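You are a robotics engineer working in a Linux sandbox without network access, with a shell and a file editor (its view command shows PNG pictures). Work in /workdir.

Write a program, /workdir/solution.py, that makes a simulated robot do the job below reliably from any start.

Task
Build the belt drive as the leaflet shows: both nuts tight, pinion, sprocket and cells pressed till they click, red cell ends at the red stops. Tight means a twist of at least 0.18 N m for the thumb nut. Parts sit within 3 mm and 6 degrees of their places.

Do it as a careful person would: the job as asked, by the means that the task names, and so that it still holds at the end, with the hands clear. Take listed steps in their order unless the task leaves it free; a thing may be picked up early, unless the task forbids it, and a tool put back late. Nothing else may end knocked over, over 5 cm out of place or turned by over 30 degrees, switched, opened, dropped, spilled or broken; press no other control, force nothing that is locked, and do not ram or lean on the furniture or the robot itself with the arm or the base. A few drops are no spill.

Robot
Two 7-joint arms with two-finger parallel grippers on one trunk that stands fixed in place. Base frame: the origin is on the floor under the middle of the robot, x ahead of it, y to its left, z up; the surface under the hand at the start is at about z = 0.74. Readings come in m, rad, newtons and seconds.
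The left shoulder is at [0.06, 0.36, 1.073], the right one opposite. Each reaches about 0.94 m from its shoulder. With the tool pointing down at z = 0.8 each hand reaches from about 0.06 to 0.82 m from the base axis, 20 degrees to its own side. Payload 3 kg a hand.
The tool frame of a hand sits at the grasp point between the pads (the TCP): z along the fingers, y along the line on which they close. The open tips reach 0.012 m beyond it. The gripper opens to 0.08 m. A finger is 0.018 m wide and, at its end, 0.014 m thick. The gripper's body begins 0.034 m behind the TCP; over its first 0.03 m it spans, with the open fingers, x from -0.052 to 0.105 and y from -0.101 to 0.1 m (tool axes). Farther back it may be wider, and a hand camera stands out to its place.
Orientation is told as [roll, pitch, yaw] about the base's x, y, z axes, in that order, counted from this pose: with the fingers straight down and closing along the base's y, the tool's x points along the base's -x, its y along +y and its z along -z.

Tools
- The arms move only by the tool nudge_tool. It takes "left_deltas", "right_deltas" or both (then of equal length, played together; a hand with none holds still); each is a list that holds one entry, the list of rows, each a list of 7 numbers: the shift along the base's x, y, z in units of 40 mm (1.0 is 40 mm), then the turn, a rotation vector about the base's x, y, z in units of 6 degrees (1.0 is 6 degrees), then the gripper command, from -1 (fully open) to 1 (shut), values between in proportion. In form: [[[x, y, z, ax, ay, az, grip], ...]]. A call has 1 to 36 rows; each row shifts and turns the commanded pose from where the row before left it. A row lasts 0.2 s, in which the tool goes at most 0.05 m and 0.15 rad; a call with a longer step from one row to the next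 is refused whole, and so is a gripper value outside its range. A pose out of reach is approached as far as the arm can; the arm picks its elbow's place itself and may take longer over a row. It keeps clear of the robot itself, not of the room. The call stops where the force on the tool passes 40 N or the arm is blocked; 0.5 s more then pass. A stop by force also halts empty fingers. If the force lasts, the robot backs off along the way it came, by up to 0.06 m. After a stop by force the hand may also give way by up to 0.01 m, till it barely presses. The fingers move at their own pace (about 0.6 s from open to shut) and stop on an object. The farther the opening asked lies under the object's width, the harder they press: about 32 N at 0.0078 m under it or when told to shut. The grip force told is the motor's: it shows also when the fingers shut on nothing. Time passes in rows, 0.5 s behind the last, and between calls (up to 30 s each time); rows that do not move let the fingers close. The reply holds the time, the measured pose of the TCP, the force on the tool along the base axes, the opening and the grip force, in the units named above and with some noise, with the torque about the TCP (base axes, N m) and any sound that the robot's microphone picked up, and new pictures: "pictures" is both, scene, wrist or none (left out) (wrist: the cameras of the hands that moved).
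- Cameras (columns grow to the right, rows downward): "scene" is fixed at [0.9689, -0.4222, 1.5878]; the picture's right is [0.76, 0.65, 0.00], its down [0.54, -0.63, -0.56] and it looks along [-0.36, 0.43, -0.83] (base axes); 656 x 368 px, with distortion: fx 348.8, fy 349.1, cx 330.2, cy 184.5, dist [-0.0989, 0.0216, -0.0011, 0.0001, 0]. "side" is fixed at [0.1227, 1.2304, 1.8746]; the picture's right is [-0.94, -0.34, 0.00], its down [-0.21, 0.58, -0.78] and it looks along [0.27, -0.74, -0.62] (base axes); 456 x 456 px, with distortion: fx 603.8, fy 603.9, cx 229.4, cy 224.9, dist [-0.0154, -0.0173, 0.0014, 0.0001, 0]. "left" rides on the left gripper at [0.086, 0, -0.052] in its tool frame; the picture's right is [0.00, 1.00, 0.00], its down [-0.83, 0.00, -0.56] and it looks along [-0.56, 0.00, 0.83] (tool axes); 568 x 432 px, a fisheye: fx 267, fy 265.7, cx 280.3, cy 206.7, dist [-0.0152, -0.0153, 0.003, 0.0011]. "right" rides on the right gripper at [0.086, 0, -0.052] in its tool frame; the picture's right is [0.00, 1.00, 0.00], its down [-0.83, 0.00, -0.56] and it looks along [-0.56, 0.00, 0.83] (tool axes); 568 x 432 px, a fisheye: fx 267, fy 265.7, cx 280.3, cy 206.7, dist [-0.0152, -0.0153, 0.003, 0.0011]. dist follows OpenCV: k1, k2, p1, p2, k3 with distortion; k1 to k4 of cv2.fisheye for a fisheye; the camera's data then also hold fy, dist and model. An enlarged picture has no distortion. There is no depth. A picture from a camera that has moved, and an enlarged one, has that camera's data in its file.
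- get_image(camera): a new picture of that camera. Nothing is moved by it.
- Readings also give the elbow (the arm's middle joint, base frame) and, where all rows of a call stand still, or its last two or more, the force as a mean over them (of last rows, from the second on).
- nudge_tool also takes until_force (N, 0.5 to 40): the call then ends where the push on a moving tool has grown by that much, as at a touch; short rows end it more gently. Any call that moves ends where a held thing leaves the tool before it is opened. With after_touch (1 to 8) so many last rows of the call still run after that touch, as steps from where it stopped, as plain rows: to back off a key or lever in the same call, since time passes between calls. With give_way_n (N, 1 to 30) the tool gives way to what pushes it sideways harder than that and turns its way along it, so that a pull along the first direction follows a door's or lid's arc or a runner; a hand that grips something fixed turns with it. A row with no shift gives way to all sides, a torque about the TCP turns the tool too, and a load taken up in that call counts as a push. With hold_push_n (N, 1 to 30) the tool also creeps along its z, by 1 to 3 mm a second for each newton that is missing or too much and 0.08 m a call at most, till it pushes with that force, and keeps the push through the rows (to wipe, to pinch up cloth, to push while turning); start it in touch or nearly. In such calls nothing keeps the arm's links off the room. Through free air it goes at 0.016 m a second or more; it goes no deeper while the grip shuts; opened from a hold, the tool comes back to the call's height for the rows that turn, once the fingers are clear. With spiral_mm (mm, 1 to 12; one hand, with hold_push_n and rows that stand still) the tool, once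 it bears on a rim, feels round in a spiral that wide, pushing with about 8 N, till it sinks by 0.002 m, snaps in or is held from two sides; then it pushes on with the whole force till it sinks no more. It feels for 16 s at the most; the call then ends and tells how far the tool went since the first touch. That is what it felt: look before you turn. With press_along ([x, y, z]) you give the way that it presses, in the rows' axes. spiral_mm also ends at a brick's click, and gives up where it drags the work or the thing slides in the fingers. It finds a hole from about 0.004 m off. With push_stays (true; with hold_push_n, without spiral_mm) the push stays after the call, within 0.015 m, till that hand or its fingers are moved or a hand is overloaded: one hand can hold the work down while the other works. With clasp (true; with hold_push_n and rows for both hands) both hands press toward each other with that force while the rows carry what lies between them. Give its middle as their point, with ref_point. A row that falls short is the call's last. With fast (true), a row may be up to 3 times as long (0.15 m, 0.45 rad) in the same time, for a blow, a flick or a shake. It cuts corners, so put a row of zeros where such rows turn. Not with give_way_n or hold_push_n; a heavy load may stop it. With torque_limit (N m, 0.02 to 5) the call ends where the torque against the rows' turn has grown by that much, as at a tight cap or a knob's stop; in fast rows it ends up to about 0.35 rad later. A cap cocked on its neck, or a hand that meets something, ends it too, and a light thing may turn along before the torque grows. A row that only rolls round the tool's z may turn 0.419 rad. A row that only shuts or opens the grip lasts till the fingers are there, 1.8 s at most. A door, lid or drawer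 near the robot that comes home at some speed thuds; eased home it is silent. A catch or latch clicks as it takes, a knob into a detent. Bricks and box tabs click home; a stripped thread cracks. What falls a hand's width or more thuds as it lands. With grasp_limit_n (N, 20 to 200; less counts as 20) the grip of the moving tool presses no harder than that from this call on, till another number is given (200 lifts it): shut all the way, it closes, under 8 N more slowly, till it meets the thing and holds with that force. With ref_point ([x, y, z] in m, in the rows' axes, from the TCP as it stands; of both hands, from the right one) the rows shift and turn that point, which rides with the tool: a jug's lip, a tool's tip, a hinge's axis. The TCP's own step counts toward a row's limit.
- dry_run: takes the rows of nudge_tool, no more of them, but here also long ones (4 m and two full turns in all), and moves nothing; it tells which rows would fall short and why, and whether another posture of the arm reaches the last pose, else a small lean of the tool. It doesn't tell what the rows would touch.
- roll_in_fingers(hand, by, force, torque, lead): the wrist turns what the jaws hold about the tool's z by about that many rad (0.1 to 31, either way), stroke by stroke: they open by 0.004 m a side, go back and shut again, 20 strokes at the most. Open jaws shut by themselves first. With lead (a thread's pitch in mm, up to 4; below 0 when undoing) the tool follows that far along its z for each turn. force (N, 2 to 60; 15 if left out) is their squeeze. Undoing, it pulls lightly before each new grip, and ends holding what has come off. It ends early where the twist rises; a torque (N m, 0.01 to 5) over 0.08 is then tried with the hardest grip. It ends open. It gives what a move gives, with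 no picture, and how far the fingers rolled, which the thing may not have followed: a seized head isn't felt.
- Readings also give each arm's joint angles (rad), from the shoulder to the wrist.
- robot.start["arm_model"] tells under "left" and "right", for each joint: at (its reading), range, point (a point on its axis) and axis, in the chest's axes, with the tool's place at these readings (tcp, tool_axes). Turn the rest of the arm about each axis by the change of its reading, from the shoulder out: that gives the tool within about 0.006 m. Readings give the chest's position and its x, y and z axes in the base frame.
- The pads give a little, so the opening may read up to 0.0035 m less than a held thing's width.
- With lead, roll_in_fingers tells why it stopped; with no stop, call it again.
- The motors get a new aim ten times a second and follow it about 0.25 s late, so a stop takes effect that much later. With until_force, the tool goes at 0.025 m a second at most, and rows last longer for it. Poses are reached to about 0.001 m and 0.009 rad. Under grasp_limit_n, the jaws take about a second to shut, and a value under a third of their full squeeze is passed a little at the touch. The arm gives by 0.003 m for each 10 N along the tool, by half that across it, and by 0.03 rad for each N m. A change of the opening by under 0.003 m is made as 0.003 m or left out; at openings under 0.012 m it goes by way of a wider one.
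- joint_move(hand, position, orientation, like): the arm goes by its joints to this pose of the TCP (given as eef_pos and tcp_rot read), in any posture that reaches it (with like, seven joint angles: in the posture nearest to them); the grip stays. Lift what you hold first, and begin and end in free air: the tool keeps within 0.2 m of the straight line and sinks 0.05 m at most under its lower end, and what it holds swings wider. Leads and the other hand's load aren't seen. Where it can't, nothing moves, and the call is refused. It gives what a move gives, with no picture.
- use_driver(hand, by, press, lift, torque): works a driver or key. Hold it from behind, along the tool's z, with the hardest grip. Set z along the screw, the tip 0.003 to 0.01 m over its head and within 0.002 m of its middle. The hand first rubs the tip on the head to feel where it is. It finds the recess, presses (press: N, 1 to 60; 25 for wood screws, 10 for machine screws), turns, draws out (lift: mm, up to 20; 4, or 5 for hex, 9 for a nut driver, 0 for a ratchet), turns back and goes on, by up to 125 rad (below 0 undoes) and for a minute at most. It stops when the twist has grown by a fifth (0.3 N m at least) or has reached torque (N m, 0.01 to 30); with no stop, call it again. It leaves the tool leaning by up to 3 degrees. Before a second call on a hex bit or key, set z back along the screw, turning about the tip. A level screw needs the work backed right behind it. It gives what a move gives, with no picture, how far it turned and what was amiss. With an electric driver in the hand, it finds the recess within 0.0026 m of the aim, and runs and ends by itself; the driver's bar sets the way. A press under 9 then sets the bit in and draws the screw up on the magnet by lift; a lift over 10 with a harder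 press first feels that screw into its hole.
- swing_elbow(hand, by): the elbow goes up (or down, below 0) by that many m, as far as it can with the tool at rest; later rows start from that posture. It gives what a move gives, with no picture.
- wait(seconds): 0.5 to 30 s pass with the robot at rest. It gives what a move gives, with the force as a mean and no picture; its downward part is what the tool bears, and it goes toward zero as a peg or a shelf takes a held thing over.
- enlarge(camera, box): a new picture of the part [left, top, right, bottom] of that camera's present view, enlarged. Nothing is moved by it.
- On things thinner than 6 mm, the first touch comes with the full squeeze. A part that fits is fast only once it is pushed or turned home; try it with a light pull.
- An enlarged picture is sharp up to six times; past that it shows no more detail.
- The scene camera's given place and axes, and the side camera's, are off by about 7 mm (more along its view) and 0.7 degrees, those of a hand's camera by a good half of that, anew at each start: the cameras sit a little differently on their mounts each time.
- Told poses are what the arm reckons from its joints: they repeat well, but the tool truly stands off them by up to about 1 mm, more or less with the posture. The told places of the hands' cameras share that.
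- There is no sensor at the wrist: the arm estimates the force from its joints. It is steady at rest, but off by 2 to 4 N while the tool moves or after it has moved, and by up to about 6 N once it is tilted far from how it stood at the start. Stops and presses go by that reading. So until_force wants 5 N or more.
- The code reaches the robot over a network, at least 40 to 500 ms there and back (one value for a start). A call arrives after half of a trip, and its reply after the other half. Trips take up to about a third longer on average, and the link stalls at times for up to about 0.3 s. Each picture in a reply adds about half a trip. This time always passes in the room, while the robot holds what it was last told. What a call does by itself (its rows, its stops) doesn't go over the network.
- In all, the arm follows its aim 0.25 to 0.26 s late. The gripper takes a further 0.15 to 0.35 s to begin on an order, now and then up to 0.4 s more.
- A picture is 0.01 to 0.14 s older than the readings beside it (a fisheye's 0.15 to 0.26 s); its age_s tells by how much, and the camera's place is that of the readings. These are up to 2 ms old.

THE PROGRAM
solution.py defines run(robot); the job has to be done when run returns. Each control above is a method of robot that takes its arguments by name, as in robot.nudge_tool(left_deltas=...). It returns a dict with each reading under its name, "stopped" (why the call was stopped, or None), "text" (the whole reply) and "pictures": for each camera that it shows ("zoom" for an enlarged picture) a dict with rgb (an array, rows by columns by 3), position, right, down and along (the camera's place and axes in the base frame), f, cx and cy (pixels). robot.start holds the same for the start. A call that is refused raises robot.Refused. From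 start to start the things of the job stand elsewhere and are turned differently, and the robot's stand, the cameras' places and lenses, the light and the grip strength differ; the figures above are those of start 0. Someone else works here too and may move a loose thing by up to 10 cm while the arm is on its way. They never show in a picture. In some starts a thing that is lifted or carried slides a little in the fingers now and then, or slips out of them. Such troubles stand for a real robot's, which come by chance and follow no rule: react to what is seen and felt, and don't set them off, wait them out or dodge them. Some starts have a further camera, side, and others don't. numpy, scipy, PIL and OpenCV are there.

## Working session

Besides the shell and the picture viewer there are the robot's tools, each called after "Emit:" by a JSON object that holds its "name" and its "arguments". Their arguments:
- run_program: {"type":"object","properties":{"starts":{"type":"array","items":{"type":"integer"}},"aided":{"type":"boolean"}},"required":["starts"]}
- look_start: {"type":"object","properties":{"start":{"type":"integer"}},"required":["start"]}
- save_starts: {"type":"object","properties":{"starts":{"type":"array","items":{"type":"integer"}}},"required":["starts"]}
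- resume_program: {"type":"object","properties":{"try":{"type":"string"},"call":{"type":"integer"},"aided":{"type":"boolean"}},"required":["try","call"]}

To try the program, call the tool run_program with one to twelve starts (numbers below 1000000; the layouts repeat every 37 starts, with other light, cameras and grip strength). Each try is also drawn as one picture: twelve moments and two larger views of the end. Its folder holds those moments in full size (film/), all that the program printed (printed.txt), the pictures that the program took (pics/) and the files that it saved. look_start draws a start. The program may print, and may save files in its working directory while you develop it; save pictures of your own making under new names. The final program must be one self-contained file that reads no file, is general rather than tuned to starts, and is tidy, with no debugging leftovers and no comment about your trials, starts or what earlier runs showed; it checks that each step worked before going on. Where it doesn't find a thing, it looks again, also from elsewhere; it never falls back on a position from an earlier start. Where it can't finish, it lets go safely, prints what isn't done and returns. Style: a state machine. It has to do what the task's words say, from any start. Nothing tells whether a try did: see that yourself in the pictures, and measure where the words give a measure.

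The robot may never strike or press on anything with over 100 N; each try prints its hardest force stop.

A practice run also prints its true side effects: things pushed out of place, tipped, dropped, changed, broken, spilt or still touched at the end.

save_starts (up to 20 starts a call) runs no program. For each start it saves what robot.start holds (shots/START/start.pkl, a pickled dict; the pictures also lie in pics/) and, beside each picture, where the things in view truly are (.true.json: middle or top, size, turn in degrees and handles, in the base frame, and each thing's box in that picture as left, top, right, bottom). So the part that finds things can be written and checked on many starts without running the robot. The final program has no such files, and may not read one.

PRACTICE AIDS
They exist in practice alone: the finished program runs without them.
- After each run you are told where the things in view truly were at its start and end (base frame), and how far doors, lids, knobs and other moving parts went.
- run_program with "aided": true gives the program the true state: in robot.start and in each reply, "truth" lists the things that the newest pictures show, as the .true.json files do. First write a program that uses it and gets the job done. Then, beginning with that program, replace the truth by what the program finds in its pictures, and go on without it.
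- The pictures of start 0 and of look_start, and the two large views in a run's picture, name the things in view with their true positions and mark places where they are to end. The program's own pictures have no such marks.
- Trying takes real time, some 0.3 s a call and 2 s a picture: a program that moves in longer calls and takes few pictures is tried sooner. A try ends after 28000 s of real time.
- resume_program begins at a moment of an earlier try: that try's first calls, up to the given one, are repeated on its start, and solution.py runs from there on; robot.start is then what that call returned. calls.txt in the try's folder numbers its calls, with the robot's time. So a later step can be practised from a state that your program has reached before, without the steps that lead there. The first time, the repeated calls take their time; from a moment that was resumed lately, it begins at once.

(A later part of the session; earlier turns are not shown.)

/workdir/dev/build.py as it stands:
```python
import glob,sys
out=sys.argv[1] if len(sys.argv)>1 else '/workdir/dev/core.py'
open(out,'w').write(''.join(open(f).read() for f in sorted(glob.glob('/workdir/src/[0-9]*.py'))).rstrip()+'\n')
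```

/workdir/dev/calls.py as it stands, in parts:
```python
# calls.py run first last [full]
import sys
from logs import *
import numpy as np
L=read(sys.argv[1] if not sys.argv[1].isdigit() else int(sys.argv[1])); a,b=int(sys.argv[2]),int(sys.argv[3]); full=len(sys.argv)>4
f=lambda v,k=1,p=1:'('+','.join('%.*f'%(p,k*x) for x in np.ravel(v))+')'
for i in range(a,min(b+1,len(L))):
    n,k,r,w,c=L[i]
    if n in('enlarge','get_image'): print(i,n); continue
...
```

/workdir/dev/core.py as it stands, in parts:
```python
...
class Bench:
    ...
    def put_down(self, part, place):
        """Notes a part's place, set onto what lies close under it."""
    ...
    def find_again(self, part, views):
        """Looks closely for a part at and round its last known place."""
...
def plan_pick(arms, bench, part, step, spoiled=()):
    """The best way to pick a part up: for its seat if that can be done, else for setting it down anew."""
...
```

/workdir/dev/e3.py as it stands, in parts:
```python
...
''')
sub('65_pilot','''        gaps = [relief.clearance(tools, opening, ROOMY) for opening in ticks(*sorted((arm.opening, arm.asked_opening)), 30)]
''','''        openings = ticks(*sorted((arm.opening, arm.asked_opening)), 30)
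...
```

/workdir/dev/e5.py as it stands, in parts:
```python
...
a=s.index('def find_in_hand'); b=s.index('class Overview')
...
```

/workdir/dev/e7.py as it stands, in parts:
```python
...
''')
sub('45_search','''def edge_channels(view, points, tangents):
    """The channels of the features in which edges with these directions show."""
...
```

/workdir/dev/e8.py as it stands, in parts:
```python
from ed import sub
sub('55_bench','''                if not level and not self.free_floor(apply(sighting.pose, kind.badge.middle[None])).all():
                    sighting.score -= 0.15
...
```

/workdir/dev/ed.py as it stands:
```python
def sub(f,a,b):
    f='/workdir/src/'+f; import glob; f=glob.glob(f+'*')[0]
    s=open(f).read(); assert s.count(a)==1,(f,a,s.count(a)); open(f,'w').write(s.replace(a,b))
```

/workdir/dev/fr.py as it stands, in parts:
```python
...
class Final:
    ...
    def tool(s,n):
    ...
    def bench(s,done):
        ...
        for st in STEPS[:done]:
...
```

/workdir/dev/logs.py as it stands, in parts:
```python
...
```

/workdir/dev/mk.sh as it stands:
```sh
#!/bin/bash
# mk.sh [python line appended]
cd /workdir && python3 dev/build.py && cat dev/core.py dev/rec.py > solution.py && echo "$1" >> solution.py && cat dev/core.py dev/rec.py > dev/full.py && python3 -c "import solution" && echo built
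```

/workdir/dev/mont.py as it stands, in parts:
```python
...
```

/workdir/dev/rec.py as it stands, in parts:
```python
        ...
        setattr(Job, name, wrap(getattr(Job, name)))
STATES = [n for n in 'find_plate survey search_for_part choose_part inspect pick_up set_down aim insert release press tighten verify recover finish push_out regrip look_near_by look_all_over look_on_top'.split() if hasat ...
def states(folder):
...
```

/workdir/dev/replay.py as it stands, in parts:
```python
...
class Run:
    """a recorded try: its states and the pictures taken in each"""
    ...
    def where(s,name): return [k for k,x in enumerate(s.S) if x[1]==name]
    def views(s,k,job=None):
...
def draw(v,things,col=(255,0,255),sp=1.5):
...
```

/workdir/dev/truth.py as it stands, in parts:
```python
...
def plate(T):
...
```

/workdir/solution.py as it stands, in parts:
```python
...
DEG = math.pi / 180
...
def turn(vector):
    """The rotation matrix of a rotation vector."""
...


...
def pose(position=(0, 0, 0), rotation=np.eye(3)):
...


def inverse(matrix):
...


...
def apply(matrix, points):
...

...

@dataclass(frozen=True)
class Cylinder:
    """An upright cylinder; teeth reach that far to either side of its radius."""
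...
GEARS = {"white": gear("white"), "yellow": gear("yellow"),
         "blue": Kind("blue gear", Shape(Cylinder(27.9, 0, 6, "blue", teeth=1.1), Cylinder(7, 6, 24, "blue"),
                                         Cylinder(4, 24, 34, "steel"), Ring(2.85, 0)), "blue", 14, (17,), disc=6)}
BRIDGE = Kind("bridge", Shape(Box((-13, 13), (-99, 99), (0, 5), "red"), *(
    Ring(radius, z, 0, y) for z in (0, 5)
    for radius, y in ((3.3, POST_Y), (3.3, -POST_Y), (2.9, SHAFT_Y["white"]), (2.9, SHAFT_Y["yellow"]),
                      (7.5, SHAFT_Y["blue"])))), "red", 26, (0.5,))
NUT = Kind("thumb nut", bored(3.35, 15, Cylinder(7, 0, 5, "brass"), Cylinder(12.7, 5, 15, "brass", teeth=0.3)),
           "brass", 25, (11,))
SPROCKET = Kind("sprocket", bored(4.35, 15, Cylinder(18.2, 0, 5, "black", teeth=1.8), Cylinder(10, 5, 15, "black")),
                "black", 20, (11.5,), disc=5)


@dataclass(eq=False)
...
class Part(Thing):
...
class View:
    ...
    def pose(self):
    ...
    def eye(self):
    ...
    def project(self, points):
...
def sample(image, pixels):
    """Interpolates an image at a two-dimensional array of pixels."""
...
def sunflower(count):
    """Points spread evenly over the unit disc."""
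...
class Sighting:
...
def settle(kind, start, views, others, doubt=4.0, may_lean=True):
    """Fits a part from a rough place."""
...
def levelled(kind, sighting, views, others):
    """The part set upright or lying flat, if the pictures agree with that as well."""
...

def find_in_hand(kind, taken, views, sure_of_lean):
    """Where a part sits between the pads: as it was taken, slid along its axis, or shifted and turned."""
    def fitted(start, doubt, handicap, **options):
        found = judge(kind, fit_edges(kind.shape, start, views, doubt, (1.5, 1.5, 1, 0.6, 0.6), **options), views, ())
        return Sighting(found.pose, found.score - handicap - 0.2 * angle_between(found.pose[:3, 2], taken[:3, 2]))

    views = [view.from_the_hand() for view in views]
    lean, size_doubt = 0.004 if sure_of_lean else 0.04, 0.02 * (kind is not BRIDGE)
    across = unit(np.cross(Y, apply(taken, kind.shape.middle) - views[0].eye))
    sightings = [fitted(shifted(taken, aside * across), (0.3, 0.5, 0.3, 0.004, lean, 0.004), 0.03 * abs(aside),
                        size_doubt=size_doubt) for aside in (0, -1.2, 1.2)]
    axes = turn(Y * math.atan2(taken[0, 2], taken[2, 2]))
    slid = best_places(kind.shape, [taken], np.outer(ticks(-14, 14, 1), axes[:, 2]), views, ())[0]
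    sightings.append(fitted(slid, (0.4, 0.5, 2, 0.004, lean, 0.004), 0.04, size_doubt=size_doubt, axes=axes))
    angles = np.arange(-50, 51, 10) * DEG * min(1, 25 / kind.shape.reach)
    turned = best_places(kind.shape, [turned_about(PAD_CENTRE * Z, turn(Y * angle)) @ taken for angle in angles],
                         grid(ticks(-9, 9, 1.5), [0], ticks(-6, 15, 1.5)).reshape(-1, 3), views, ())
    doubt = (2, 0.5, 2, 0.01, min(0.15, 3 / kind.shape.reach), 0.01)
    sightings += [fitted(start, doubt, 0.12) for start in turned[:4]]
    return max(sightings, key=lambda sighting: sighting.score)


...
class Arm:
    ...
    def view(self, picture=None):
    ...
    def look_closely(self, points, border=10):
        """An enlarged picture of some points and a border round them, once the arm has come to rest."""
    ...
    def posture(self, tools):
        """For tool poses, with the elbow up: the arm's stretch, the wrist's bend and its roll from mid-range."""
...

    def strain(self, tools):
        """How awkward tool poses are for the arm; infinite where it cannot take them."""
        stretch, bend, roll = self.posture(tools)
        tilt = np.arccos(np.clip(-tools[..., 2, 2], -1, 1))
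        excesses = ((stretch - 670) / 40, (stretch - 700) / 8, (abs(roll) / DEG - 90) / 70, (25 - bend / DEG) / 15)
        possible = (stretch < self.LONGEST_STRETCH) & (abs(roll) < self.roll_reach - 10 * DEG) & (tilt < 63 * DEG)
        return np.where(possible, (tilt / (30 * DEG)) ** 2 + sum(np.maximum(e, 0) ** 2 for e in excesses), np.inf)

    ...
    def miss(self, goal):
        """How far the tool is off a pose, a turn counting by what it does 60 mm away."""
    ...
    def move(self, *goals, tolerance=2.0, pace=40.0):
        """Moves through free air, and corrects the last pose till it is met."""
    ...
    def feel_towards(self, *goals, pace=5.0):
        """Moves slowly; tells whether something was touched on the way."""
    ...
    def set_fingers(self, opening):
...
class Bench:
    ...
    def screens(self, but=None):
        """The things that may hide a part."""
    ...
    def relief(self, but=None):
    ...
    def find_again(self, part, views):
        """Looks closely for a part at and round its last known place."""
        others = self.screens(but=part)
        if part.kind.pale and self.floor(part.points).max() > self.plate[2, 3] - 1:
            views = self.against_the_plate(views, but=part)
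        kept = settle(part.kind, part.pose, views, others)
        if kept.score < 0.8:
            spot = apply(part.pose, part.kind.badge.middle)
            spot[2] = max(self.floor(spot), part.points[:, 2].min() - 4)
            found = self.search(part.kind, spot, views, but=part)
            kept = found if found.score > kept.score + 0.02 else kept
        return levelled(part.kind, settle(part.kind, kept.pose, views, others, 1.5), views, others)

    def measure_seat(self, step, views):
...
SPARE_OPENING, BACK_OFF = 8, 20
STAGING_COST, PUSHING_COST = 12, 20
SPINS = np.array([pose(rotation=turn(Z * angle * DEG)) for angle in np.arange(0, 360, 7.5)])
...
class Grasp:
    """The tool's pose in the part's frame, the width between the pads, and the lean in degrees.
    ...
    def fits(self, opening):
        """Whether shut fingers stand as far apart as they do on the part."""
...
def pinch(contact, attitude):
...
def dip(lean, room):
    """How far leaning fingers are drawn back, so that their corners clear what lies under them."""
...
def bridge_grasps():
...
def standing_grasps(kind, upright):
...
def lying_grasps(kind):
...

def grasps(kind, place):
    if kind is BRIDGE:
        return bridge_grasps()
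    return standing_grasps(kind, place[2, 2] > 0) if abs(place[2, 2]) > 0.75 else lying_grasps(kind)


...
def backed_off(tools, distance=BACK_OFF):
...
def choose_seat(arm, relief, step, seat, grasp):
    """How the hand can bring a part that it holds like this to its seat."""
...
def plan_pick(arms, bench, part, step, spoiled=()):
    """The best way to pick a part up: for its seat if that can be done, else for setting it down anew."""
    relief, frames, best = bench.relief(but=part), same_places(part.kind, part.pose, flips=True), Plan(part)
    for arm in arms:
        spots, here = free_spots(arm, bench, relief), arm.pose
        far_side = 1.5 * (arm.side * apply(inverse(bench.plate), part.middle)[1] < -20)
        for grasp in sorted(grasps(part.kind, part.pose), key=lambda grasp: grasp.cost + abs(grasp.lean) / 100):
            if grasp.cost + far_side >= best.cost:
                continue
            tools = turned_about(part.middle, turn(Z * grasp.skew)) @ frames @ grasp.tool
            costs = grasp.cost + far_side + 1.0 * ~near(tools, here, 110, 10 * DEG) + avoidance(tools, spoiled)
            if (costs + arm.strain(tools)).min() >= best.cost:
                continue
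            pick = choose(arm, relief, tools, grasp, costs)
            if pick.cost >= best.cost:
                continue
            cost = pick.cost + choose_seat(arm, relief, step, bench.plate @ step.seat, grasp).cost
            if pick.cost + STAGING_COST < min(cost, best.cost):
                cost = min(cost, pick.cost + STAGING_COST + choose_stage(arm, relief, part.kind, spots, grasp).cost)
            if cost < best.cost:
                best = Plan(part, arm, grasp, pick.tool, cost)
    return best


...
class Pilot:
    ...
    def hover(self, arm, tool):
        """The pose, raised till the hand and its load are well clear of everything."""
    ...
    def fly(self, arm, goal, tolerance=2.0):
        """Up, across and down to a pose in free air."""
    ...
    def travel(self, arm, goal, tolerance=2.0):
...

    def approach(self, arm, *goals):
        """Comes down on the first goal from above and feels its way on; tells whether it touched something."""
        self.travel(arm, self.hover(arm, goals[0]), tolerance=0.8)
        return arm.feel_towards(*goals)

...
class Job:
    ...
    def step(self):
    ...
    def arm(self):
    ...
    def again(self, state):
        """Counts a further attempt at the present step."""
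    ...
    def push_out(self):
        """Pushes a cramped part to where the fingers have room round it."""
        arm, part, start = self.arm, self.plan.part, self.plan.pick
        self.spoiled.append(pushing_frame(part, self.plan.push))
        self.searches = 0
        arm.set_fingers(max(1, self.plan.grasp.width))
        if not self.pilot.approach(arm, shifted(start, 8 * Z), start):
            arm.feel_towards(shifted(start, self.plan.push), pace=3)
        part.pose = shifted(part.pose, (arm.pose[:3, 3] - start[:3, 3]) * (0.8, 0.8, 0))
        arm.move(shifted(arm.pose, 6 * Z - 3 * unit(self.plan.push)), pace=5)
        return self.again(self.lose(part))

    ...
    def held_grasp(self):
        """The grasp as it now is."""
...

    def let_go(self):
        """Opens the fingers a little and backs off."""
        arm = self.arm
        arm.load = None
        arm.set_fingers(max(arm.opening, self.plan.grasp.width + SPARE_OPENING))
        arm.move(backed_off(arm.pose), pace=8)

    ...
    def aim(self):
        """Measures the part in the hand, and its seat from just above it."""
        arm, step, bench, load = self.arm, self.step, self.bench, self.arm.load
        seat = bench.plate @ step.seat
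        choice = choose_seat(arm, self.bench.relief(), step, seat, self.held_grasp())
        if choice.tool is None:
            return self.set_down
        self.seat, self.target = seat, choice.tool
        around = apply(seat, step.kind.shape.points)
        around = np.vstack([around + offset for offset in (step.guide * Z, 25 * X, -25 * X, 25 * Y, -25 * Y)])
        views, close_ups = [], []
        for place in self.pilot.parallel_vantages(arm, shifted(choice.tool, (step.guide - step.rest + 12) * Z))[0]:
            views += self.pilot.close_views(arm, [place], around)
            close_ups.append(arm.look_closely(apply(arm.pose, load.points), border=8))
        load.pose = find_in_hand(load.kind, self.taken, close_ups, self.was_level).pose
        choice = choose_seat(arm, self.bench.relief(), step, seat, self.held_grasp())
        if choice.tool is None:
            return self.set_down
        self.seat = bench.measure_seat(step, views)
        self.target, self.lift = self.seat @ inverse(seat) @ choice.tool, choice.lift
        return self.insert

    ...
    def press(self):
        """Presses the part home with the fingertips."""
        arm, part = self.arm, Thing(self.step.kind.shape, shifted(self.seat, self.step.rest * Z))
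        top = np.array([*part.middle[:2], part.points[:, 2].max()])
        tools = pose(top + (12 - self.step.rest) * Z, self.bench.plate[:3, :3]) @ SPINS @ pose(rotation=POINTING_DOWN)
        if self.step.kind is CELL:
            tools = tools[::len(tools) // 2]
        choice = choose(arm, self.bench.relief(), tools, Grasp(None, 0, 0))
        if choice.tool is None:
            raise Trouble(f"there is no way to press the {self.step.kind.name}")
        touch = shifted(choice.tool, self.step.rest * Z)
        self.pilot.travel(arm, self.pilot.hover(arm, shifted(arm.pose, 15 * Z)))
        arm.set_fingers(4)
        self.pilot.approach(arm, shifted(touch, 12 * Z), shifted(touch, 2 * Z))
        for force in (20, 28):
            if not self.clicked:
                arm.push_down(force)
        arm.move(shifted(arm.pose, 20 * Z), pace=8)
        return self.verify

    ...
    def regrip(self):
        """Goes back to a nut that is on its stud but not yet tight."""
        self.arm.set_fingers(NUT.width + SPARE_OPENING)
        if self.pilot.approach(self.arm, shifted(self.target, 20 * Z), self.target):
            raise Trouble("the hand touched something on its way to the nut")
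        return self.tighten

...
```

```bash
cd /workdir/dev; cp -r ../src /tmp/src_before_handover; cp ../solution.py final_b.py; cat > e9.py <<'E'
from ed import sub
sub('20_kit','''                "black", 20, (11.5,), disc=5)
''','''                "black", 20, (11.5,), disc=5)
HEADED = [*GEARS.values(), NUT, SPROCKET]  # These may come to rest upside down.
''')
sub('50_arm','''    def strain(self, tools):''','''    def strain(self, tools, steepest=63 * DEG):''')
sub('50_arm','''& (tilt < 63 * DEG)''','''& (tilt < steepest)''')
sub('60_plan','''STAGING_COST, PUSHING_COST = 12, 20''','''HANDING_COST, STAGING_COST, PUSHING_COST = 10, 12, 20''')
sub('60_plan','''def grasps(kind, place):
    if kind is BRIDGE:
        return bridge_grasps()
    return standing_grasps(kind, place[2, 2] > 0) if abs(place[2, 2]) > 0.75 else lying_grasps(kind)
''','''def rim_grasps(kind):
    """Grasps for a part that lies upside down, by its widest portion."""
    rim = max(kind.shape.solids, key=lambda solid: solid.radius)
    height = (rim.bottom + rim.top) / 2
    for lean, back in itertools.product(range(140, 221, 10), (0, 2)):
        contact = height - back - dip(lean, kind.length - height)
        yield Grasp(pinch(contact * Z, turn(Y * lean * DEG)), 2 * rim.radius - 0.5, lean, back + abs(lean - 180) / 20)


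def grasps(kind, place):
    upward = place[2, 2]
    if kind is BRIDGE:
        return bridge_grasps()
    if kind in HEADED and upward < -0.3:
        return rim_grasps(kind)
    return standing_grasps(kind, upward > -0.3) if kind.disc or abs(upward) > 0.75 else lying_grasps(kind)


def upside_down(kind, grasp):
    """Whether a part that is held like this has to change hands."""
    return kind in HEADED and grasp.tool[2, 2] > 0.65
''')
sub('60_plan','''            cost = pick.cost + choose_seat(arm, relief, step, bench.plate @ step.seat, grasp).cost
            if pick.cost + STAGING_COST''','''            cost = pick.cost + choose_seat(arm, relief, step, bench.plate @ step.seat, grasp).cost
            if upside_down(part.kind, grasp):
                cost = pick.cost + HANDING_COST
            if pick.cost + STAGING_COST''')
sub('60_plan','''@dataclass
class Plan:''','''def crosswise(held, grasp):
    """The two poses, in the frame of a hand that holds a part, at which the other hand can take it."""
    closing = math.atan2(held[1, 1], held[1, 0])
    return np.array([held @ pose(rotation=turn(Z * (closing + half))) @ grasp.tool for half in (0, math.pi)])


def choose_meeting(bench, giver, taker, grasp):
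    """Where a hand best holds a part out level, in front of the board, for the other hand to take."""
    spot = (bench.plate[0, 3] - 170, 0, bench.plate[2, 3] + 160)
    tools = pose(spot, turn(X * giver.side * 90 * DEG)) @ SPINS @ inverse(giver.load.pose)
    others = tools[:, None] @ crosswise(giver.load.pose, grasp)
    rolls = giver.posture(tools)[2] ** 2 + (taker.posture(others)[2] ** 2).min(1)
    return tools[(giver.strain(tools, math.pi) + rolls).argmin()]


@dataclass
class Plan:''')
sub('65_pilot','''    def approach(self, arm, *goals):''','''    def ready_fingers(self, arm, opening):
        """Sets the empty fingers, once they are clear of anything that stands between them."""
        present, arm.asked_opening = arm.asked_opening, opening
        clear = self.hover(arm, arm.pose)
        arm.asked_opening = present
        if arm.miss(clear) > 2:
            arm.move(clear)
        arm.set_fingers(opening)

    def approach(self, arm, *goals):''')
sub('70_job','''        arm.set_fingers(max(1, self.plan.grasp.width))''','''        self.pilot.ready_fingers(arm, max(1, self.plan.grasp.width))''')
sub('70_job','''        self.searches = 0
        arm.set_fingers(grasp.opening)''','''        self.searches = 0
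        self.pilot.ready_fingers(arm, grasp.opening)''')
sub('70_job','''        arm.set_fingers(4)''','''        self.pilot.ready_fingers(arm, 4)''')
sub('70_job','''        self.arm.set_fingers(NUT.width + SPARE_OPENING)''','''        self.pilot.ready_fingers(self.arm, NUT.width + SPARE_OPENING)''')
sub('70_job','''    def let_go(self):''','''    def hand_over(self):
        """Turns a part the right way up by passing it to the other hand."""
        giver, load = self.arm, self.arm.load
        taker = next(arm for arm in self.arms if arm is not giver)
        grasp = Grasp(pinch(load.kind.heights[0] * Z, np.eye(3)), load.kind.width, 0)
        self.pilot.travel(giver, choose_meeting(self.bench, giver, taker, grasp))
        close_up = giver.look_closely(apply(giver.pose, load.points), border=8)
        load.pose = find_in_hand(load.kind, self.taken, [close_up], self.was_level).pose
        self.held_grasp()
        take = min(giver.pose @ crosswise(load.pose, grasp), key=lambda tool: abs(taker.posture(tool)[2]))
        taker.set_fingers(grasp.opening + 4)
        self.pilot.fly(taker, backed_off(take, 120))
        taker.move(backed_off(take, 25), tolerance=0.8, pace=15)
        if not taker.feel_towards(take):
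            taker.set_fingers(0)
        if not grasp.fits(taker.opening):
            taker.set_fingers(grasp.opening + 12)
            taker.move(backed_off(take, 120), pace=15)
            return self.again(self.hand_over)
        self.taken, self.was_level = inverse(grasp.tool), False
        taker.load = Part(load.shape, self.taken, load.kind)
        try:
            self.let_go()
        finally:
            self.plan = Plan(self.plan.part, taker, grasp)
        giver.move(backed_off(giver.pose, 100), pace=15)
        return self.aim

    def let_go(self):''')
sub('70_job','''        seat = bench.plate @ step.seat
        choice = choose_seat(arm, self.bench.relief(), step, seat, self.held_grasp())
        if choice.tool is None:
            return self.set_down
''','''        if upside_down(load.kind, self.held_grasp()):
            return self.hand_over
        seat = bench.plate @ step.seat
        choice = choose_seat(arm, self.bench.relief(), step, seat, self.held_grasp())
        if choice.tool is None:
            return self.set_down
''')
sub('45_search','''def find_in_hand(''','''def way_up(sighting, views):
    """A thumb nut looks much the same on its head; the dark mouth of its bore tells which way up it is."""
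    def brightness(place):
        mouth = np.c_[2.5 * sunflower(40), np.full(40, NUT.length * (place[2, 2] > 0))]
        return sum(sample(view.rgb, view.project(apply(place, mouth))[None]).mean() for view in views)

    turned = sighting.pose @ pose(20 * Z, turn(X * math.pi))
    clearer = abs(turned[2, 2]) > 0.6 and brightness(turned) < 0.8 * brightness(sighting.pose)
    return Sighting(turned, sighting.score) if clearer else sighting


def find_in_hand(''')
sub('55_bench','''        return levelled(part.kind, settle(part.kind, kept.pose, views, others, 1.5), views, others)
''','''        kept = levelled(part.kind, settle(part.kind, kept.pose, views, others, 1.5), views, others)
        return way_up(kept, views) if part.kind is NUT else kept
''')
E
python3 e9.py; sed -i "s/push_out regrip/push_out hand_over regrip/" rec.py; ./mk.sh; cat > t_inv2.py <<'E'
from replay import *
import glob
def br(place,views):
    mouth = np.c_[2.5 * sunflower(40), np.full(40, NUT.length * (place[2, 2] > 0))]
    return sum(sample(view.rgb, view.project(apply(place, mouth))[None]).mean() for view in views)
full.way_up=lambda s,v:s
for n in (259,260,261,262,264,265,267,268,270):
    R=Run('029_start%d'%n); out=[]
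    for k in R.where('inspect'):
        if R.job(k).step.kind is not NUT: continue
        job,vs=R.views(k)
        if not vs: continue
        p=job.plan.part; o=job.bench.screens(but=p)
        s=settle(NUT,p.pose,vs,o); t=s.pose@pose(20*Z,turn(X*math.pi))
        out.append('%d:t%.0f z%.0f %.2f %.0f/%.0f'%(R.S[k][0],T_(s.pose),apply(s.pose,NUT.shape.middle)[2]-761,s.score,br(s.pose,vs),br(t,vs)))
    print(n,' | '.join(out[:9]))
E
time python3 t_inv2.py
```

```text
built
259 1154:t1 z-4 0.95 5/141 | 1182:t1 z-4 0.95 7/134 | 1244:t2 z7 0.62 21/86 | 1250:t178 z8 0.79 21/63 | 1271:t9 z4 0.57 25/84 | 1296:t2 z7 0.61 22/86 | 1302:t179 z8 0.71 12/48 | 1322:t2 z7 0.61 21/96 | 1328:t179 z8 0.75 15/58
260 893:t1 z-4 0.94 6/128 | 954:t1 z-13 0.93 17/163 | 979:t81 z12 0.40 63/71 | 1022:t91 z-1 0.33 114/51 | 1042:t127 z32 0.49 62/91 | 1071:t1 z8 0.72 16/64 | 1091:t77 z45 0.50 99/89 | 1128:t91 z-4 0.37 168/168
261 918:t1 z-4 0.92 8/120 | 981:t0 z-4 0.96 11/156 | 1006:t47 z1 0.57 21/24 | 1028:t14 z-15 0.61 40/144
262 912:t0 z-4 0.95 12/146 | 940:t0 z-4 0.96 19/180 | 1001:t1 z3 0.80 91/20 | 1007:t2 z7 0.60 19/129 | 1013:t178 z7 0.80 23/86 | 1032:t179 z8 0.75 17/72 | 1053:t1 z4 0.72 93/15 | 1066:t14 z7 0.58 11/103 | 1072:t179 z8 0.74 24/77
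264 699:t47 z-10 0.93 13/104 | 716:t0 z-4 0.93 6/113 | 746:t33 z-2 0.37 68/161 | 752:t54 z-9 0.87 128/183 | 776:t0 z-4 0.92 5/150 | 835:t179 z-4 0.81 10/61 | 854:t3 z-5 0.60 7/157 | 930:t1 z8 0.78 6/24 | 973:t2 z8 0.78 7/26
265 1019:t1 z-4 0.95 10/118 | 1044:t13 z-6 0.64 13/156 | 1147:t0 z-3 0.97 8/153 | 1173:t1 z-4 0.91 7/160
267 1069:t0 z-4 0.94 5/70 | 1101:t24 z-4 0.50 20/88 | 1107:t0 z-4 0.93 4/111 | 1191:t179 z-4 0.78 5/47 | 1211:t13 z-6 0.63 5/132 | 1217:t14 z-6 0.59 4/121 | 1223:t15 z-6 0.60 5/136 | 1248:t39 z-11 0.91 45/109
268 1489:t1 z-4 0.94 6/149 | 1512:t1 z-13 0.92 15/135 | 1534:t0 z-4 0.95 7/114 | 1629:t1 z8 0.83 8/80 | 1649:t80 z52 0.36 67/98 | 1678:t1 z8 0.81 8/80 | 1698:t120 z25 0.17 168/70
270 914:t1 z-4 0.91 13/133 | 942:t0 z-4 0.96 9/219 | 1002:t0 z-4 0.94 12/93 | 1030:t1 z8 0.83 7/96 | 1037:t0 z8 0.83 10/257 | 1060:t1 z-5 0.90 9/234
real	0m17.574s
user	0m17.157s
sys	0m0.478s
```

```bash
cd /workdir/dev; cat > t_inv3.py <<'E'
from replay import *
for n,calls in ((259,(1244,1271,1296,1322)),(261,(1006,1028)),(262,(1001,1007,1053,1066)),(264,(746,752,854)),(265,(1044,)),(267,(1101,1211,1217,1223,1248))):
    R=Run('029_start%d'%n); out=[]
    for k in R.where('inspect'):
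        if R.S[k][0] not in calls: continue
        job,vs=R.views(k); p=job.plan.part
        s=job.bench.find_again(p,vs); job.bench.put_down(p,s.pose); t=time.time()
        pl=plan_pick(job.arms,job.bench,p,job.step)
        print(n,R.S[k][0],'t%.0f'%T_(s.pose),F_(apply(inverse(job.bench.plate),p.middle)),'%.2f'%s.score,pl.arm and (pl.arm.name,round(pl.cost,1),pl.grasp.lean),'%.1fs'%(time.time()-t))
E
time python3 t_inv3.py
```

```text
259 1244 t180 (-15.7,47.0,10.2) 0.79 ('left', 13.2, 170) 0.2s
259 1271 t180 (-16.0,-15.5,10.2) 0.73 ('right', 13.1, 170) 0.2s
259 1296 t180 (-16.6,-15.9,10.2) 0.80 ('right', 13.1, 170) 0.2s
259 1322 t180 (-15.4,46.5,10.2) 0.77 ('left', 13.2, 170) 0.2s
261 1006 t158 (83.1,-41.5,-0.1) 0.79 ('right', 16.3, 190) 0.1s
261 1028 t180 (-180.1,-159.4,-13.5) 0.83 ('right', 10.8, 180) 0.4s
262 1001 t180 (-17.2,86.4,7.5) 0.81 ('left', 16.3, 220) 0.2s
262 1007 t180 (-17.2,86.5,7.5) 0.82 ('left', 16.3, 220) 0.2s
262 1053 t180 (-16.6,-6.2,10.2) 0.71 ('left', 13.1, 170) 0.2s
262 1066 t180 (-16.3,-6.2,10.2) 0.73 ('right', 12.1, 170) 0.2s
264 746 t180 (2.8,128.7,-4.5) 0.81 ('left', 12.9, 160) 0.2s
264 752 t54 (174.6,217.7,-9.1) 0.87 ('left', 28.4, -60) 0.2s
264 854 t180 (-49.4,128.7,-4.5) 0.81 ('left', 10.0, 180) 0.4s
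265 1044 t180 (36.2,167.3,-4.5) 0.82 ('left', 10.0, 180) 0.4s
267 1101 t180 (-6.2,136.3,-4.5) 0.80 ('left', 12.1, 170) 0.5s
267 1211 t180 (-69.9,134.7,-4.5) 0.79 ('left', 11.0, 180) 0.9s
267 1217 t180 (-69.7,134.6,-4.5) 0.76 ('left', 11.0, 180) 0.9s
267 1223 t180 (-70.0,135.0,-4.5) 0.81 ('left', 10.0, 180) 0.8s
267 1248 t39 (-159.7,104.0,-10.8) 0.90 ('left', 2.0, 0) 0.2s
real	0m33.059s
user	0m33.664s
sys	0m0.423s
```

```bash
cd /workdir/dev; ./mk.sh "RESUME=('029_start264',835,'inspect',1)"; sed -n '830,838p' ../runs/029_start264/calls.txt | cut -c1-120
```

```text
built
830 1480.8 s nudge_tool
831 1481.9 s wait
832 1482.0 s enlarge
833 1485.4 s nudge_tool
834 1486.5 s wait
835 1486.6 s enlarge
836 1490.0 s nudge_tool
837 1491.1 s wait
838 1491.2 s enlarge
```

Emit:
{"name": "resume_program", "arguments": {"try": "029_start264", "call": 835, "aided": true}}

```text
start 264: the program ran to its end; ended at 1876 s after 79 calls; force stops 0; side effects: none; picture: runs/030_start264/film.png
truly, at the start (base frame, m): can motor middle [0.494, 0.112, 0.762], turned 142.0 degrees; white bush middle [0.516, 0.329, 0.753], turned 104.0 degrees; white gear middle [0.671, -0.271, 0.757], turned 59.0 degrees; yellow bush middle [0.741, 0.175, 0.766], turned -178.0 degrees; yellow gear middle [0.671, -0.098, 0.761], turned -5.0 degrees; blue bush middle [0.662, 0.247, 0.77], turned -90.0 degrees; blue gear middle [0.512, -0.105, 0.762], turned 125.0 degrees; gear bridge middle [0.78, 0.043, 0.761], turned -90.0 degrees; motor pinion middle [0.595, 0.268, 0.762], turned -90.0 degrees; thumb nut middle [0.834, 0.15, 0.752], turned 99.0 degrees; thumb nut middle [0.833, 0.26, 0.751], turned 75.0 degrees; chain sprocket middle [0.595, -0.212, 0.764], turned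 -90.0 degrees; cell middle [0.848, -0.173, 0.747], turned -136.0 degrees; cell middle [0.714, -0.188, 0.756], turned 126.0 degrees; blue t-shirt middle [0.783, -0.437, 0.775], its own corners (two of the hem, then the upper outer ends) [[0.705, -0.444, 0.745], [0.777, -0.434, 0.745], [0.834, -0.538, 0.745], [0.729, -0.361, 0.745]], the middle of its top edge [0.868, -0.461, 0.749], 20% lying open; laundry basket middle [0.78, -0.45, 0.78], turned -90.0 degrees
truly, at the end (base frame, m): can motor middle [0.685, 0.1, 0.774], turned -146.0 degrees; white bush middle [0.684, 0.069, 0.774], turned 104.0 degrees; white gear middle [0.685, 0.069, 0.795], turned -153.0 degrees; yellow bush middle [0.685, 0.037, 0.778], turned -179.0 degrees; yellow gear middle [0.685, 0.037, 0.803], turned -177.0 degrees; blue bush middle [0.684, 0.001, 0.782], turned -91.0 degrees; blue gear middle [0.684, 0.001, 0.82], turned 98.0 degrees; gear bridge middle [0.685, 0.043, 0.819], turned -90.0 degrees; motor pinion middle [0.685, 0.1, 0.791], turned 145.0 degrees; thumb nut middle [0.684, -0.045, 0.829], turned -152.0 degrees; thumb nut middle [0.685, 0.131, 0.829], turned 0.0 degrees; chain sprocket middle [0.595, -0.212, 0.764], turned -90.0 degrees; cell middle [0.619, 0.081, 0.771], turned -90.0 degrees; cell middle [0.618, 0.005, 0.771], turned -90.0 degrees; blue t-shirt middle [0.783, -0.437, 0.775], its own corners (two of the hem, then the upper outer ends) [[0.705, -0.444, 0.745], [0.777, -0.434, 0.745], [0.834, -0.538, 0.745], [0.729, -0.361, 0.745]], the middle of its top edge [0.868, -0.461, 0.749], 20% lying open; laundry basket middle [0.78, -0.45, 0.78], turned -90.0 degrees
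```

```bash
cd /workdir/dev; cut -c1-170 ../runs/030_start264/spy.txt; python3 calls.py 030_start264 12 34 | cut -c1-150
```

```text
[0] inspect t1487
      seen thumb nut 0.80 at (2.7,128.8,-4.0) tilt 180.0 moved (-0.0,0.1,0.5)
      plan left cost 15.0 lean 210 skew 0 tilt 30 st 569
[6] pick_up t1496
[13] aim t1515
[13] hand_over t1515
      in hand 0.84 (-0.1,-0.2,-0.1) rot(-0.0,-0.2,-0.0)
[25] aim t1540
      in hand 0.93 (-0.1,-0.0,-0.1) rot(-0.0,0.2,0.0)
      seat (-0.1,0.8,0.0) rot(0.0,0.0,0.4)
[36] insert t1555
[47] tighten t1568
      roll (683.6,-44.5,845.8) fingers rolled: 14.992 [('(684.0,-45.0,833.0)', 98.0, 0), ('(683.0,131.0,829.0)', 1.0, 0)]
      roll (683.1,-44.4,840.7) fingers rolled: 14.992 [('(683.0,-45.0,831.0)', -42.0, 0), ('(683.0,131.0,829.0)', 1.0, 0)]
      roll (682.4,-45.8,839.8) fingers rolled: 14.992 [('(683.0,-46.0,829.0)', -143.0, 0), ('(684.0,130.0,829.0)', 0.0, 0)]
      roll (682.1,-45.5,838.5) fingers rolled: 12.793 [('(684.0,-46.0,829.0)', -146.0, 0), ('(685.0,130.0,829.0)', 0.0, 0)]
      roll (683.6,-45.3,838.5) fingers rolled: 0.017 rose to the torque asked for [('(684.0,-45.0,829.0)', -152.0, 0), ('(685.0,131.0,829.0)', 0.0, 0)]
      roll (683.5,-45.3,838.5) fingers rolled: 0.0 rose to the torque asked for [('(684.0,-45.0,829.0)', -152.0, 0), ('(685.0,131.0,829.0)', 0.0, 0)]
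[71] verify t1864
      seated? 0.92 (-0.2,-1.4,0.6) rot(0.0,0.0,-0.1)
Done: tighten the second nut.
[78] choose_part t1873
[78] finish t1873
12 nudge l 1 rows d(0.0,0.0,0.0) g0  t1513 (661.9,175.4,765.1) (-0,30,75) F (1,0,0) w23.8  left joints allow a turn about the tool's z of: [5.585, -1.
13 nudge l 5 rows d(0.0,0.0,12.0) g0 {'until_force': 7} t1515 (661.4,175.4,777.5) (-0,30,75) F (2,1,-2) w23.8  left joints allow a turn about the tool
14 nudge l 29 rows d(-171.7,-174.3,146.6) g0  t1521 (488.9,0.8,922.8) (-49,-48,-49) F (2,1,-1) w23.8  left joints allow a turn about the tool's z of: 
15 wait r  {'seconds': 0.5} t1522 (679.4,-387.0,1000.5) (0,-0,-0) F (-1,1,1) w80.0  
16 enlarge
17 nudge r 1 rows d(0.0,0.0,0.0) g37  t1524 (679.3,-387.0,1000.5) (0,-0,-0) F (-1,1,1) w37.2  right joints allow a turn about the tool's z of: [2.269,
18 nudge r 17 rows d(-191.8,248.7,-80.0) g37  t1528 (487.2,-138.4,920.9) (90,30,-0) F (1,-1,-1) w37.2  right joints allow a turn about the tool's z of
19 nudge r 9 rows d(0.2,95.1,-0.5) g37  t1531 (487.7,-42.7,919.7) (90,30,0) F (0,-2,-2) w37.2  right joints allow a turn about the tool's z of: [2.793
20 nudge r 1 rows d(-0.3,-0.6,0.7) g37  t1532 (487.5,-42.9,920.9) (90,30,0) F (0,-2,-2) w37.2  right joints allow a turn about the tool's z of: [2.793
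21 nudge r 7 rows d(-0.1,24.6,-0.5) g37 {'until_force': 7} t1534 (486.9,-19.2,920.0) (90,30,0) F (1,-2,-2) w37.2  right joints allow a turn about the 
22 nudge r 1 rows d(0.0,0.0,0.0) g0  t1535 (486.8,-19.3,919.9) (90,30,0) F (1,-2,-2) w24.1  right joints allow a turn about the tool's z of: [2.793, -
23 nudge l 1 rows d(0.0,0.0,0.0) g33  t1536 (489.4,0.5,923.4) (-50,-48,-49) F (1,1,-1) w32.8  left joints allow a turn about the tool's z of: [3.142, 
24 nudge l 5 rows d(5.1,17.3,8.6) g33  t1538 (494.5,17.8,931.8) (-50,-48,-49) F (2,0,-0) w32.8  left joints allow a turn about the tool's z of: [3.142
25 nudge l 9 rows d(25.4,86.5,43.2) g33  t1540 (519.3,104.1,975.6) (-50,-48,-49) F (1,2,-1) w32.8  left joints allow a turn about the tool's z of: [3.
26 nudge l 20 rows d(160.7,369.1,24.4) g33  t1545 (679.3,473.6,1000.4) (0,-0,0) F (1,0,-2) w32.8  left joints allow a turn about the tool's z of: [4.0
27 nudge r 17 rows d(196.9,-80.6,-35.0) g0  t1549 (684.0,-100.1,885.9) (-0,-0,-0) F (-2,-1,2) w24.1  right joints allow a turn about the tool's z of: 
28 wait r  {'seconds': 0.5} t1550 (684.0,-100.1,885.8) (-0,-0,-0) F (-2,-1,1) w24.1  
29 enlarge
30 wait r  {'seconds': 0.5} t1551 (684.0,-100.1,885.8) (-0,-0,-0) F (-2,-1,2) w24.1  
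31 enlarge
32 nudge r 4 rows d(-0.2,55.2,-20.8) g0  t1553 (682.9,-44.9,864.2) (0,0,-0) F (0,-1,1) w24.1  right joints allow a turn about the tool's z of: [1.92, 
33 wait r  {'seconds': 0.5} t1554 (683.0,-44.9,864.5) (0,0,-0) F (1,-1,1) w24.1  
34 enlarge
```

View /workdir/runs/030_start264/film.png

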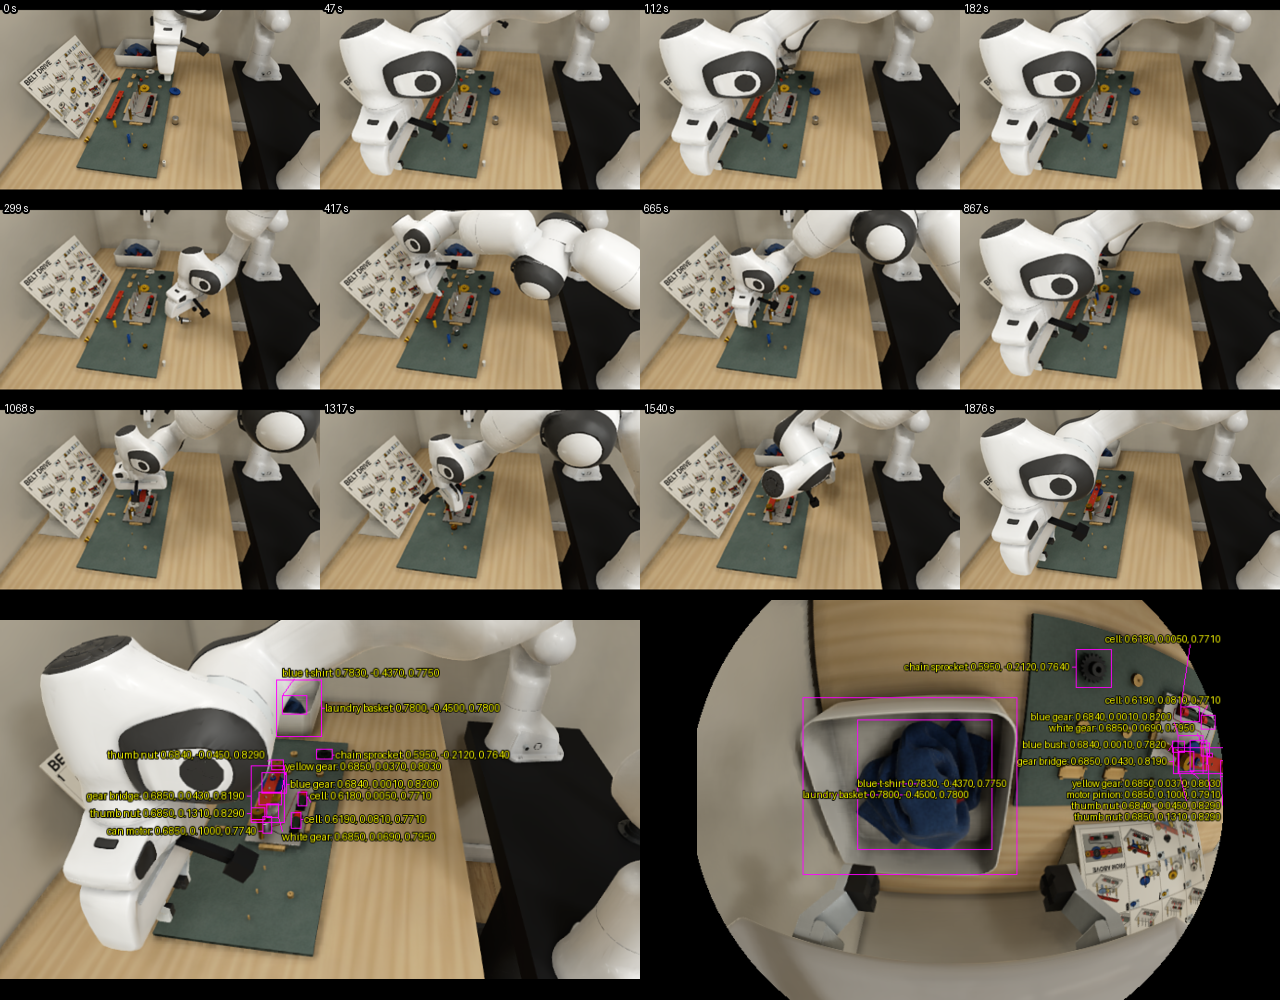

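```bash
cd /workdir; for s in 260 262 265; do echo "== $s"; sed -n '/DROP white gear/,/FAILED put the white gear/p' runs/029_start$s/spy.txt | grep -v -E "straighten|choose_part|search_for" | cut -c1-110 | head -42; done
```

```text
== 260
 DROP white gear from (18.6,20.4,100.2) w0 to (4.9,9.1,24.0) t53
Trouble in 'aim': the right arm was stopped: INJ.
[572] recover t1126
[574] look_near_by t1129
      missing ['white gear', 'motor']
[580] verify t1136
      seated? 0.33 (-1.9,-0.6,-0.8) rot(-3.1,12.6,-0.0)
The white gear is not on its seat.
[587] look_all_over t1162
      missing ['white gear', 'motor']
[617] look_on_top t1218
      on top: missing ['motor']
      plan right cost 2.6 lean -20 skew 0 tilt 32 st 602
[632] inspect t1275
      seen white gear 0.50 at (5.4,9.5,25.3) tilt 55.0 moved (-0.1,1.2,0.8)
The white gear is no longer where it was.
[638] look_all_over t1296
      missing ['motor']
      plan right cost 2.8 lean -20 skew 0 tilt 34 st 599
[660] inspect t1333
      seen white gear 0.48 at (5.1,8.8,24.3) tilt 54.5 moved (0.0,0.3,-0.6)
The white gear is no longer where it was.
[666] look_on_top t1368
      on top: missing ['motor']
      plan right cost 2.6 lean -20 skew 0 tilt 32 st 601
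[680] inspect t1399
      seen white gear 0.50 at (5.4,9.4,25.4) tilt 55.0 moved (0.8,0.4,0.8)
The white gear is no longer where it was.
[686] look_all_over t1420
      missing ['white gear', 'motor']
The white gear is not to be found.
FAILED put the white gear on (4.9,9.1,24.0) t53
== 262
 DROP white gear from (2.3,11.9,113.0) w0 to (2.3,10.9,8.0) t0
Trouble in 'aim': the right arm was stopped: INJ.
[563] recover t984
[565] look_near_by t988
      missing []
      plan right cost 3.4 lean 30 skew 0 tilt 31 st 569
[571] inspect t996
      seen white gear 0.45 at (2.8,11.1,8.9) tilt 0.0 moved (-0.3,-0.1,0.4)
The white gear is no longer where it was.
[577] verify t1013
      seated? 0.26 (0.7,0.0,-0.3) rot(0.0,0.0,0.0)
The white gear is not on its seat.
[584] look_all_over t1026
      missing []
      plan left cost 18.8 lean -70 skew 0 tilt 18 st 709
[614] inspect t1080
      seen white gear 0.56 at (230.3,166.4,-6.2) tilt 33.7 moved (9.5,5.6,-10.6)
      no plan
      no plan
[621] inspect t1121
      seen white gear 0.39 at (230.8,171.2,-6.2) tilt 32.1 moved (0.5,4.8,-0.0)
The white gear is no longer where it was.
[627] look_on_top t1132
      on top: missing ['white gear']
[640] look_all_over t1154
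      missing []
      plan right cost 17.2 lean -70 skew 0 tilt 21 st 698
[662] inspect t1191
      seen white gear 0.58 at (228.3,-106.3,-5.0) tilt 30.3 moved (19.6,2.8,-19.2)
      no plan
      no plan
[668] inspect t1228
      seen white gear 0.62 at (224.2,-106.3,0.8) tilt 59.0 moved (-4.0,-0.1,5.8)
      no plan
      no plan
The white gear cannot be taken where it seems to be.
[674] look_on_top t1241
      on top: missing ['white gear']
[688] look_all_over t1267
      missing []
      plan left cost 17.3 lean -70 skew 0 tilt 20 st 701
[718] inspect t1325
== 265
 DROP white gear from (18.1,30.8,99.6) w0 to (1.0,45.9,23.0) t49
Trouble in 'aim': the right arm was stopped: INJ.
[660] recover t1064
[662] look_near_by t1066
      missing ['white gear']
[668] verify t1073
      seated? 0.22 (0.6,-0.8,-1.0) rot(0.0,0.0,0.0)
The white gear is not on its seat.
[675] look_all_over t1090
      missing ['white gear']
[705] look_on_top t1142
      on top: missing ['white gear']
[719] look_all_over t1195
      missing []
      plan left cost 20.9 lean -70 skew 0 tilt 19 st 711
[741] inspect t1235
      seen white gear 0.51 at (194.4,106.7,16.8) tilt 44.9 moved (-14.3,3.6,12.4)
      plan left cost 15.5 lean -60 skew 0 tilt 16 st 700
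[748] pick_up t1273
The white gear was not between the fingers.
[755] look_near_by t1285
      missing ['white gear']
[761] verify t1291
      seated? 0.26 (-0.3,-0.2,-0.9) rot(0.0,0.0,-0.0)
The white gear is not on its seat.
[768] look_all_over t1304
      missing ['white gear']
[798] look_on_top t1354
      on top: missing ['white gear']
[812] look_all_over t1407
      missing []
      plan left cost 17.1 lean -70 skew 0 tilt 18 st 698
[834] inspect t1448
      seen white gear 0.48 at (217.9,147.6,-1.5) tilt 29.4 moved (12.2,7.2,-11.1)
The white gear is no longer where it was.
[841] look_on_top t1482
      on top: missing ['white gear']
[854] look_all_over t1502
      missing ['white gear']
The white gear is not to be found.
FAILED put the white gear on (1.0,45.9,23.0) t49
```

```bash
cd /workdir/dev; cat > t_w3.py <<'E'
from replay import *
ims=[]
for n,c in ((262,571),(260,632),(262,614),(262,662),(265,741)):
    R=Run('029_start%d'%n); k=[k for k in R.where('inspect') if R.S[k][0]==c][0]
    job,vs=R.views(k); s=job.bench.find_again(job.plan.part,vs)
    for v in vs: ims.append(cv2.resize(draw(v,[(job.step.kind.shape,s.pose)],sp=3),(320,320)))
R=Run('029_start265'); k=[k for k in R.where('verify') if R.S[k][0]==668][0]; job,vs=R.views(k)
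for v in vs: ims.append(cv2.resize(v.rgb[:,:,::-1],(320,320)))
cv2.imwrite('/tmp/a.png',np.vstack([np.hstack(ims[i:i+4]) for i in range(0,12,4)]))
E
python3 t_w3.py; sed -n '/DROP white bush/,/FAILED put the white bush/p' ../runs/029_start268/spy.txt | grep -E "seen|plan|seated" | cut -c1-110 | head -24
```

```text
      seated? 0.16 (-0.5,4.2,10.2) rot(7.9,-7.5,0.0)
      no plan
      seen white bush 0.49 at (37.9,95.7,13.6) tilt 0.0 moved (0.9,-0.2,0.6)
      no plan
      seen white bush 0.22 at (13.4,75.8,12.8) tilt 0.0 moved (0.9,-0.6,-1.0)
      no plan
      seen white bush 0.23 at (13.4,75.0,11.2) tilt 14.9 moved (2.1,-1.1,-2.8)
      no plan
      seen white bush 0.52 at (37.9,95.4,13.5) tilt 0.0 moved (0.8,-0.5,0.4)
      no plan
      PUSH (-14.1,14.2,0.0)plan left cost 54.4 lean 0 skew 0 tilt 16 st 665
      no plan
      seen white bush 0.48 at (38.0,95.6,13.6) tilt 0.0 moved (0.9,0.2,0.4)
      seated? 0.15 (-4.1,-2.7,44.7) rot(-0.3,-18.4,0.0)
      no plan
      seen white bush 0.00 at (303.5,-399.6,-10.7) tilt 68.4 moved (0.0,0.0,0.0)
      no plan
      seen white bush 0.26 at (7.1,85.2,16.9) tilt 75.0 moved (-5.2,8.9,3.0)
      no plan
      seen white bush 0.49 at (38.0,95.6,13.7) tilt 0.0 moved (1.6,-0.9,0.1)
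```

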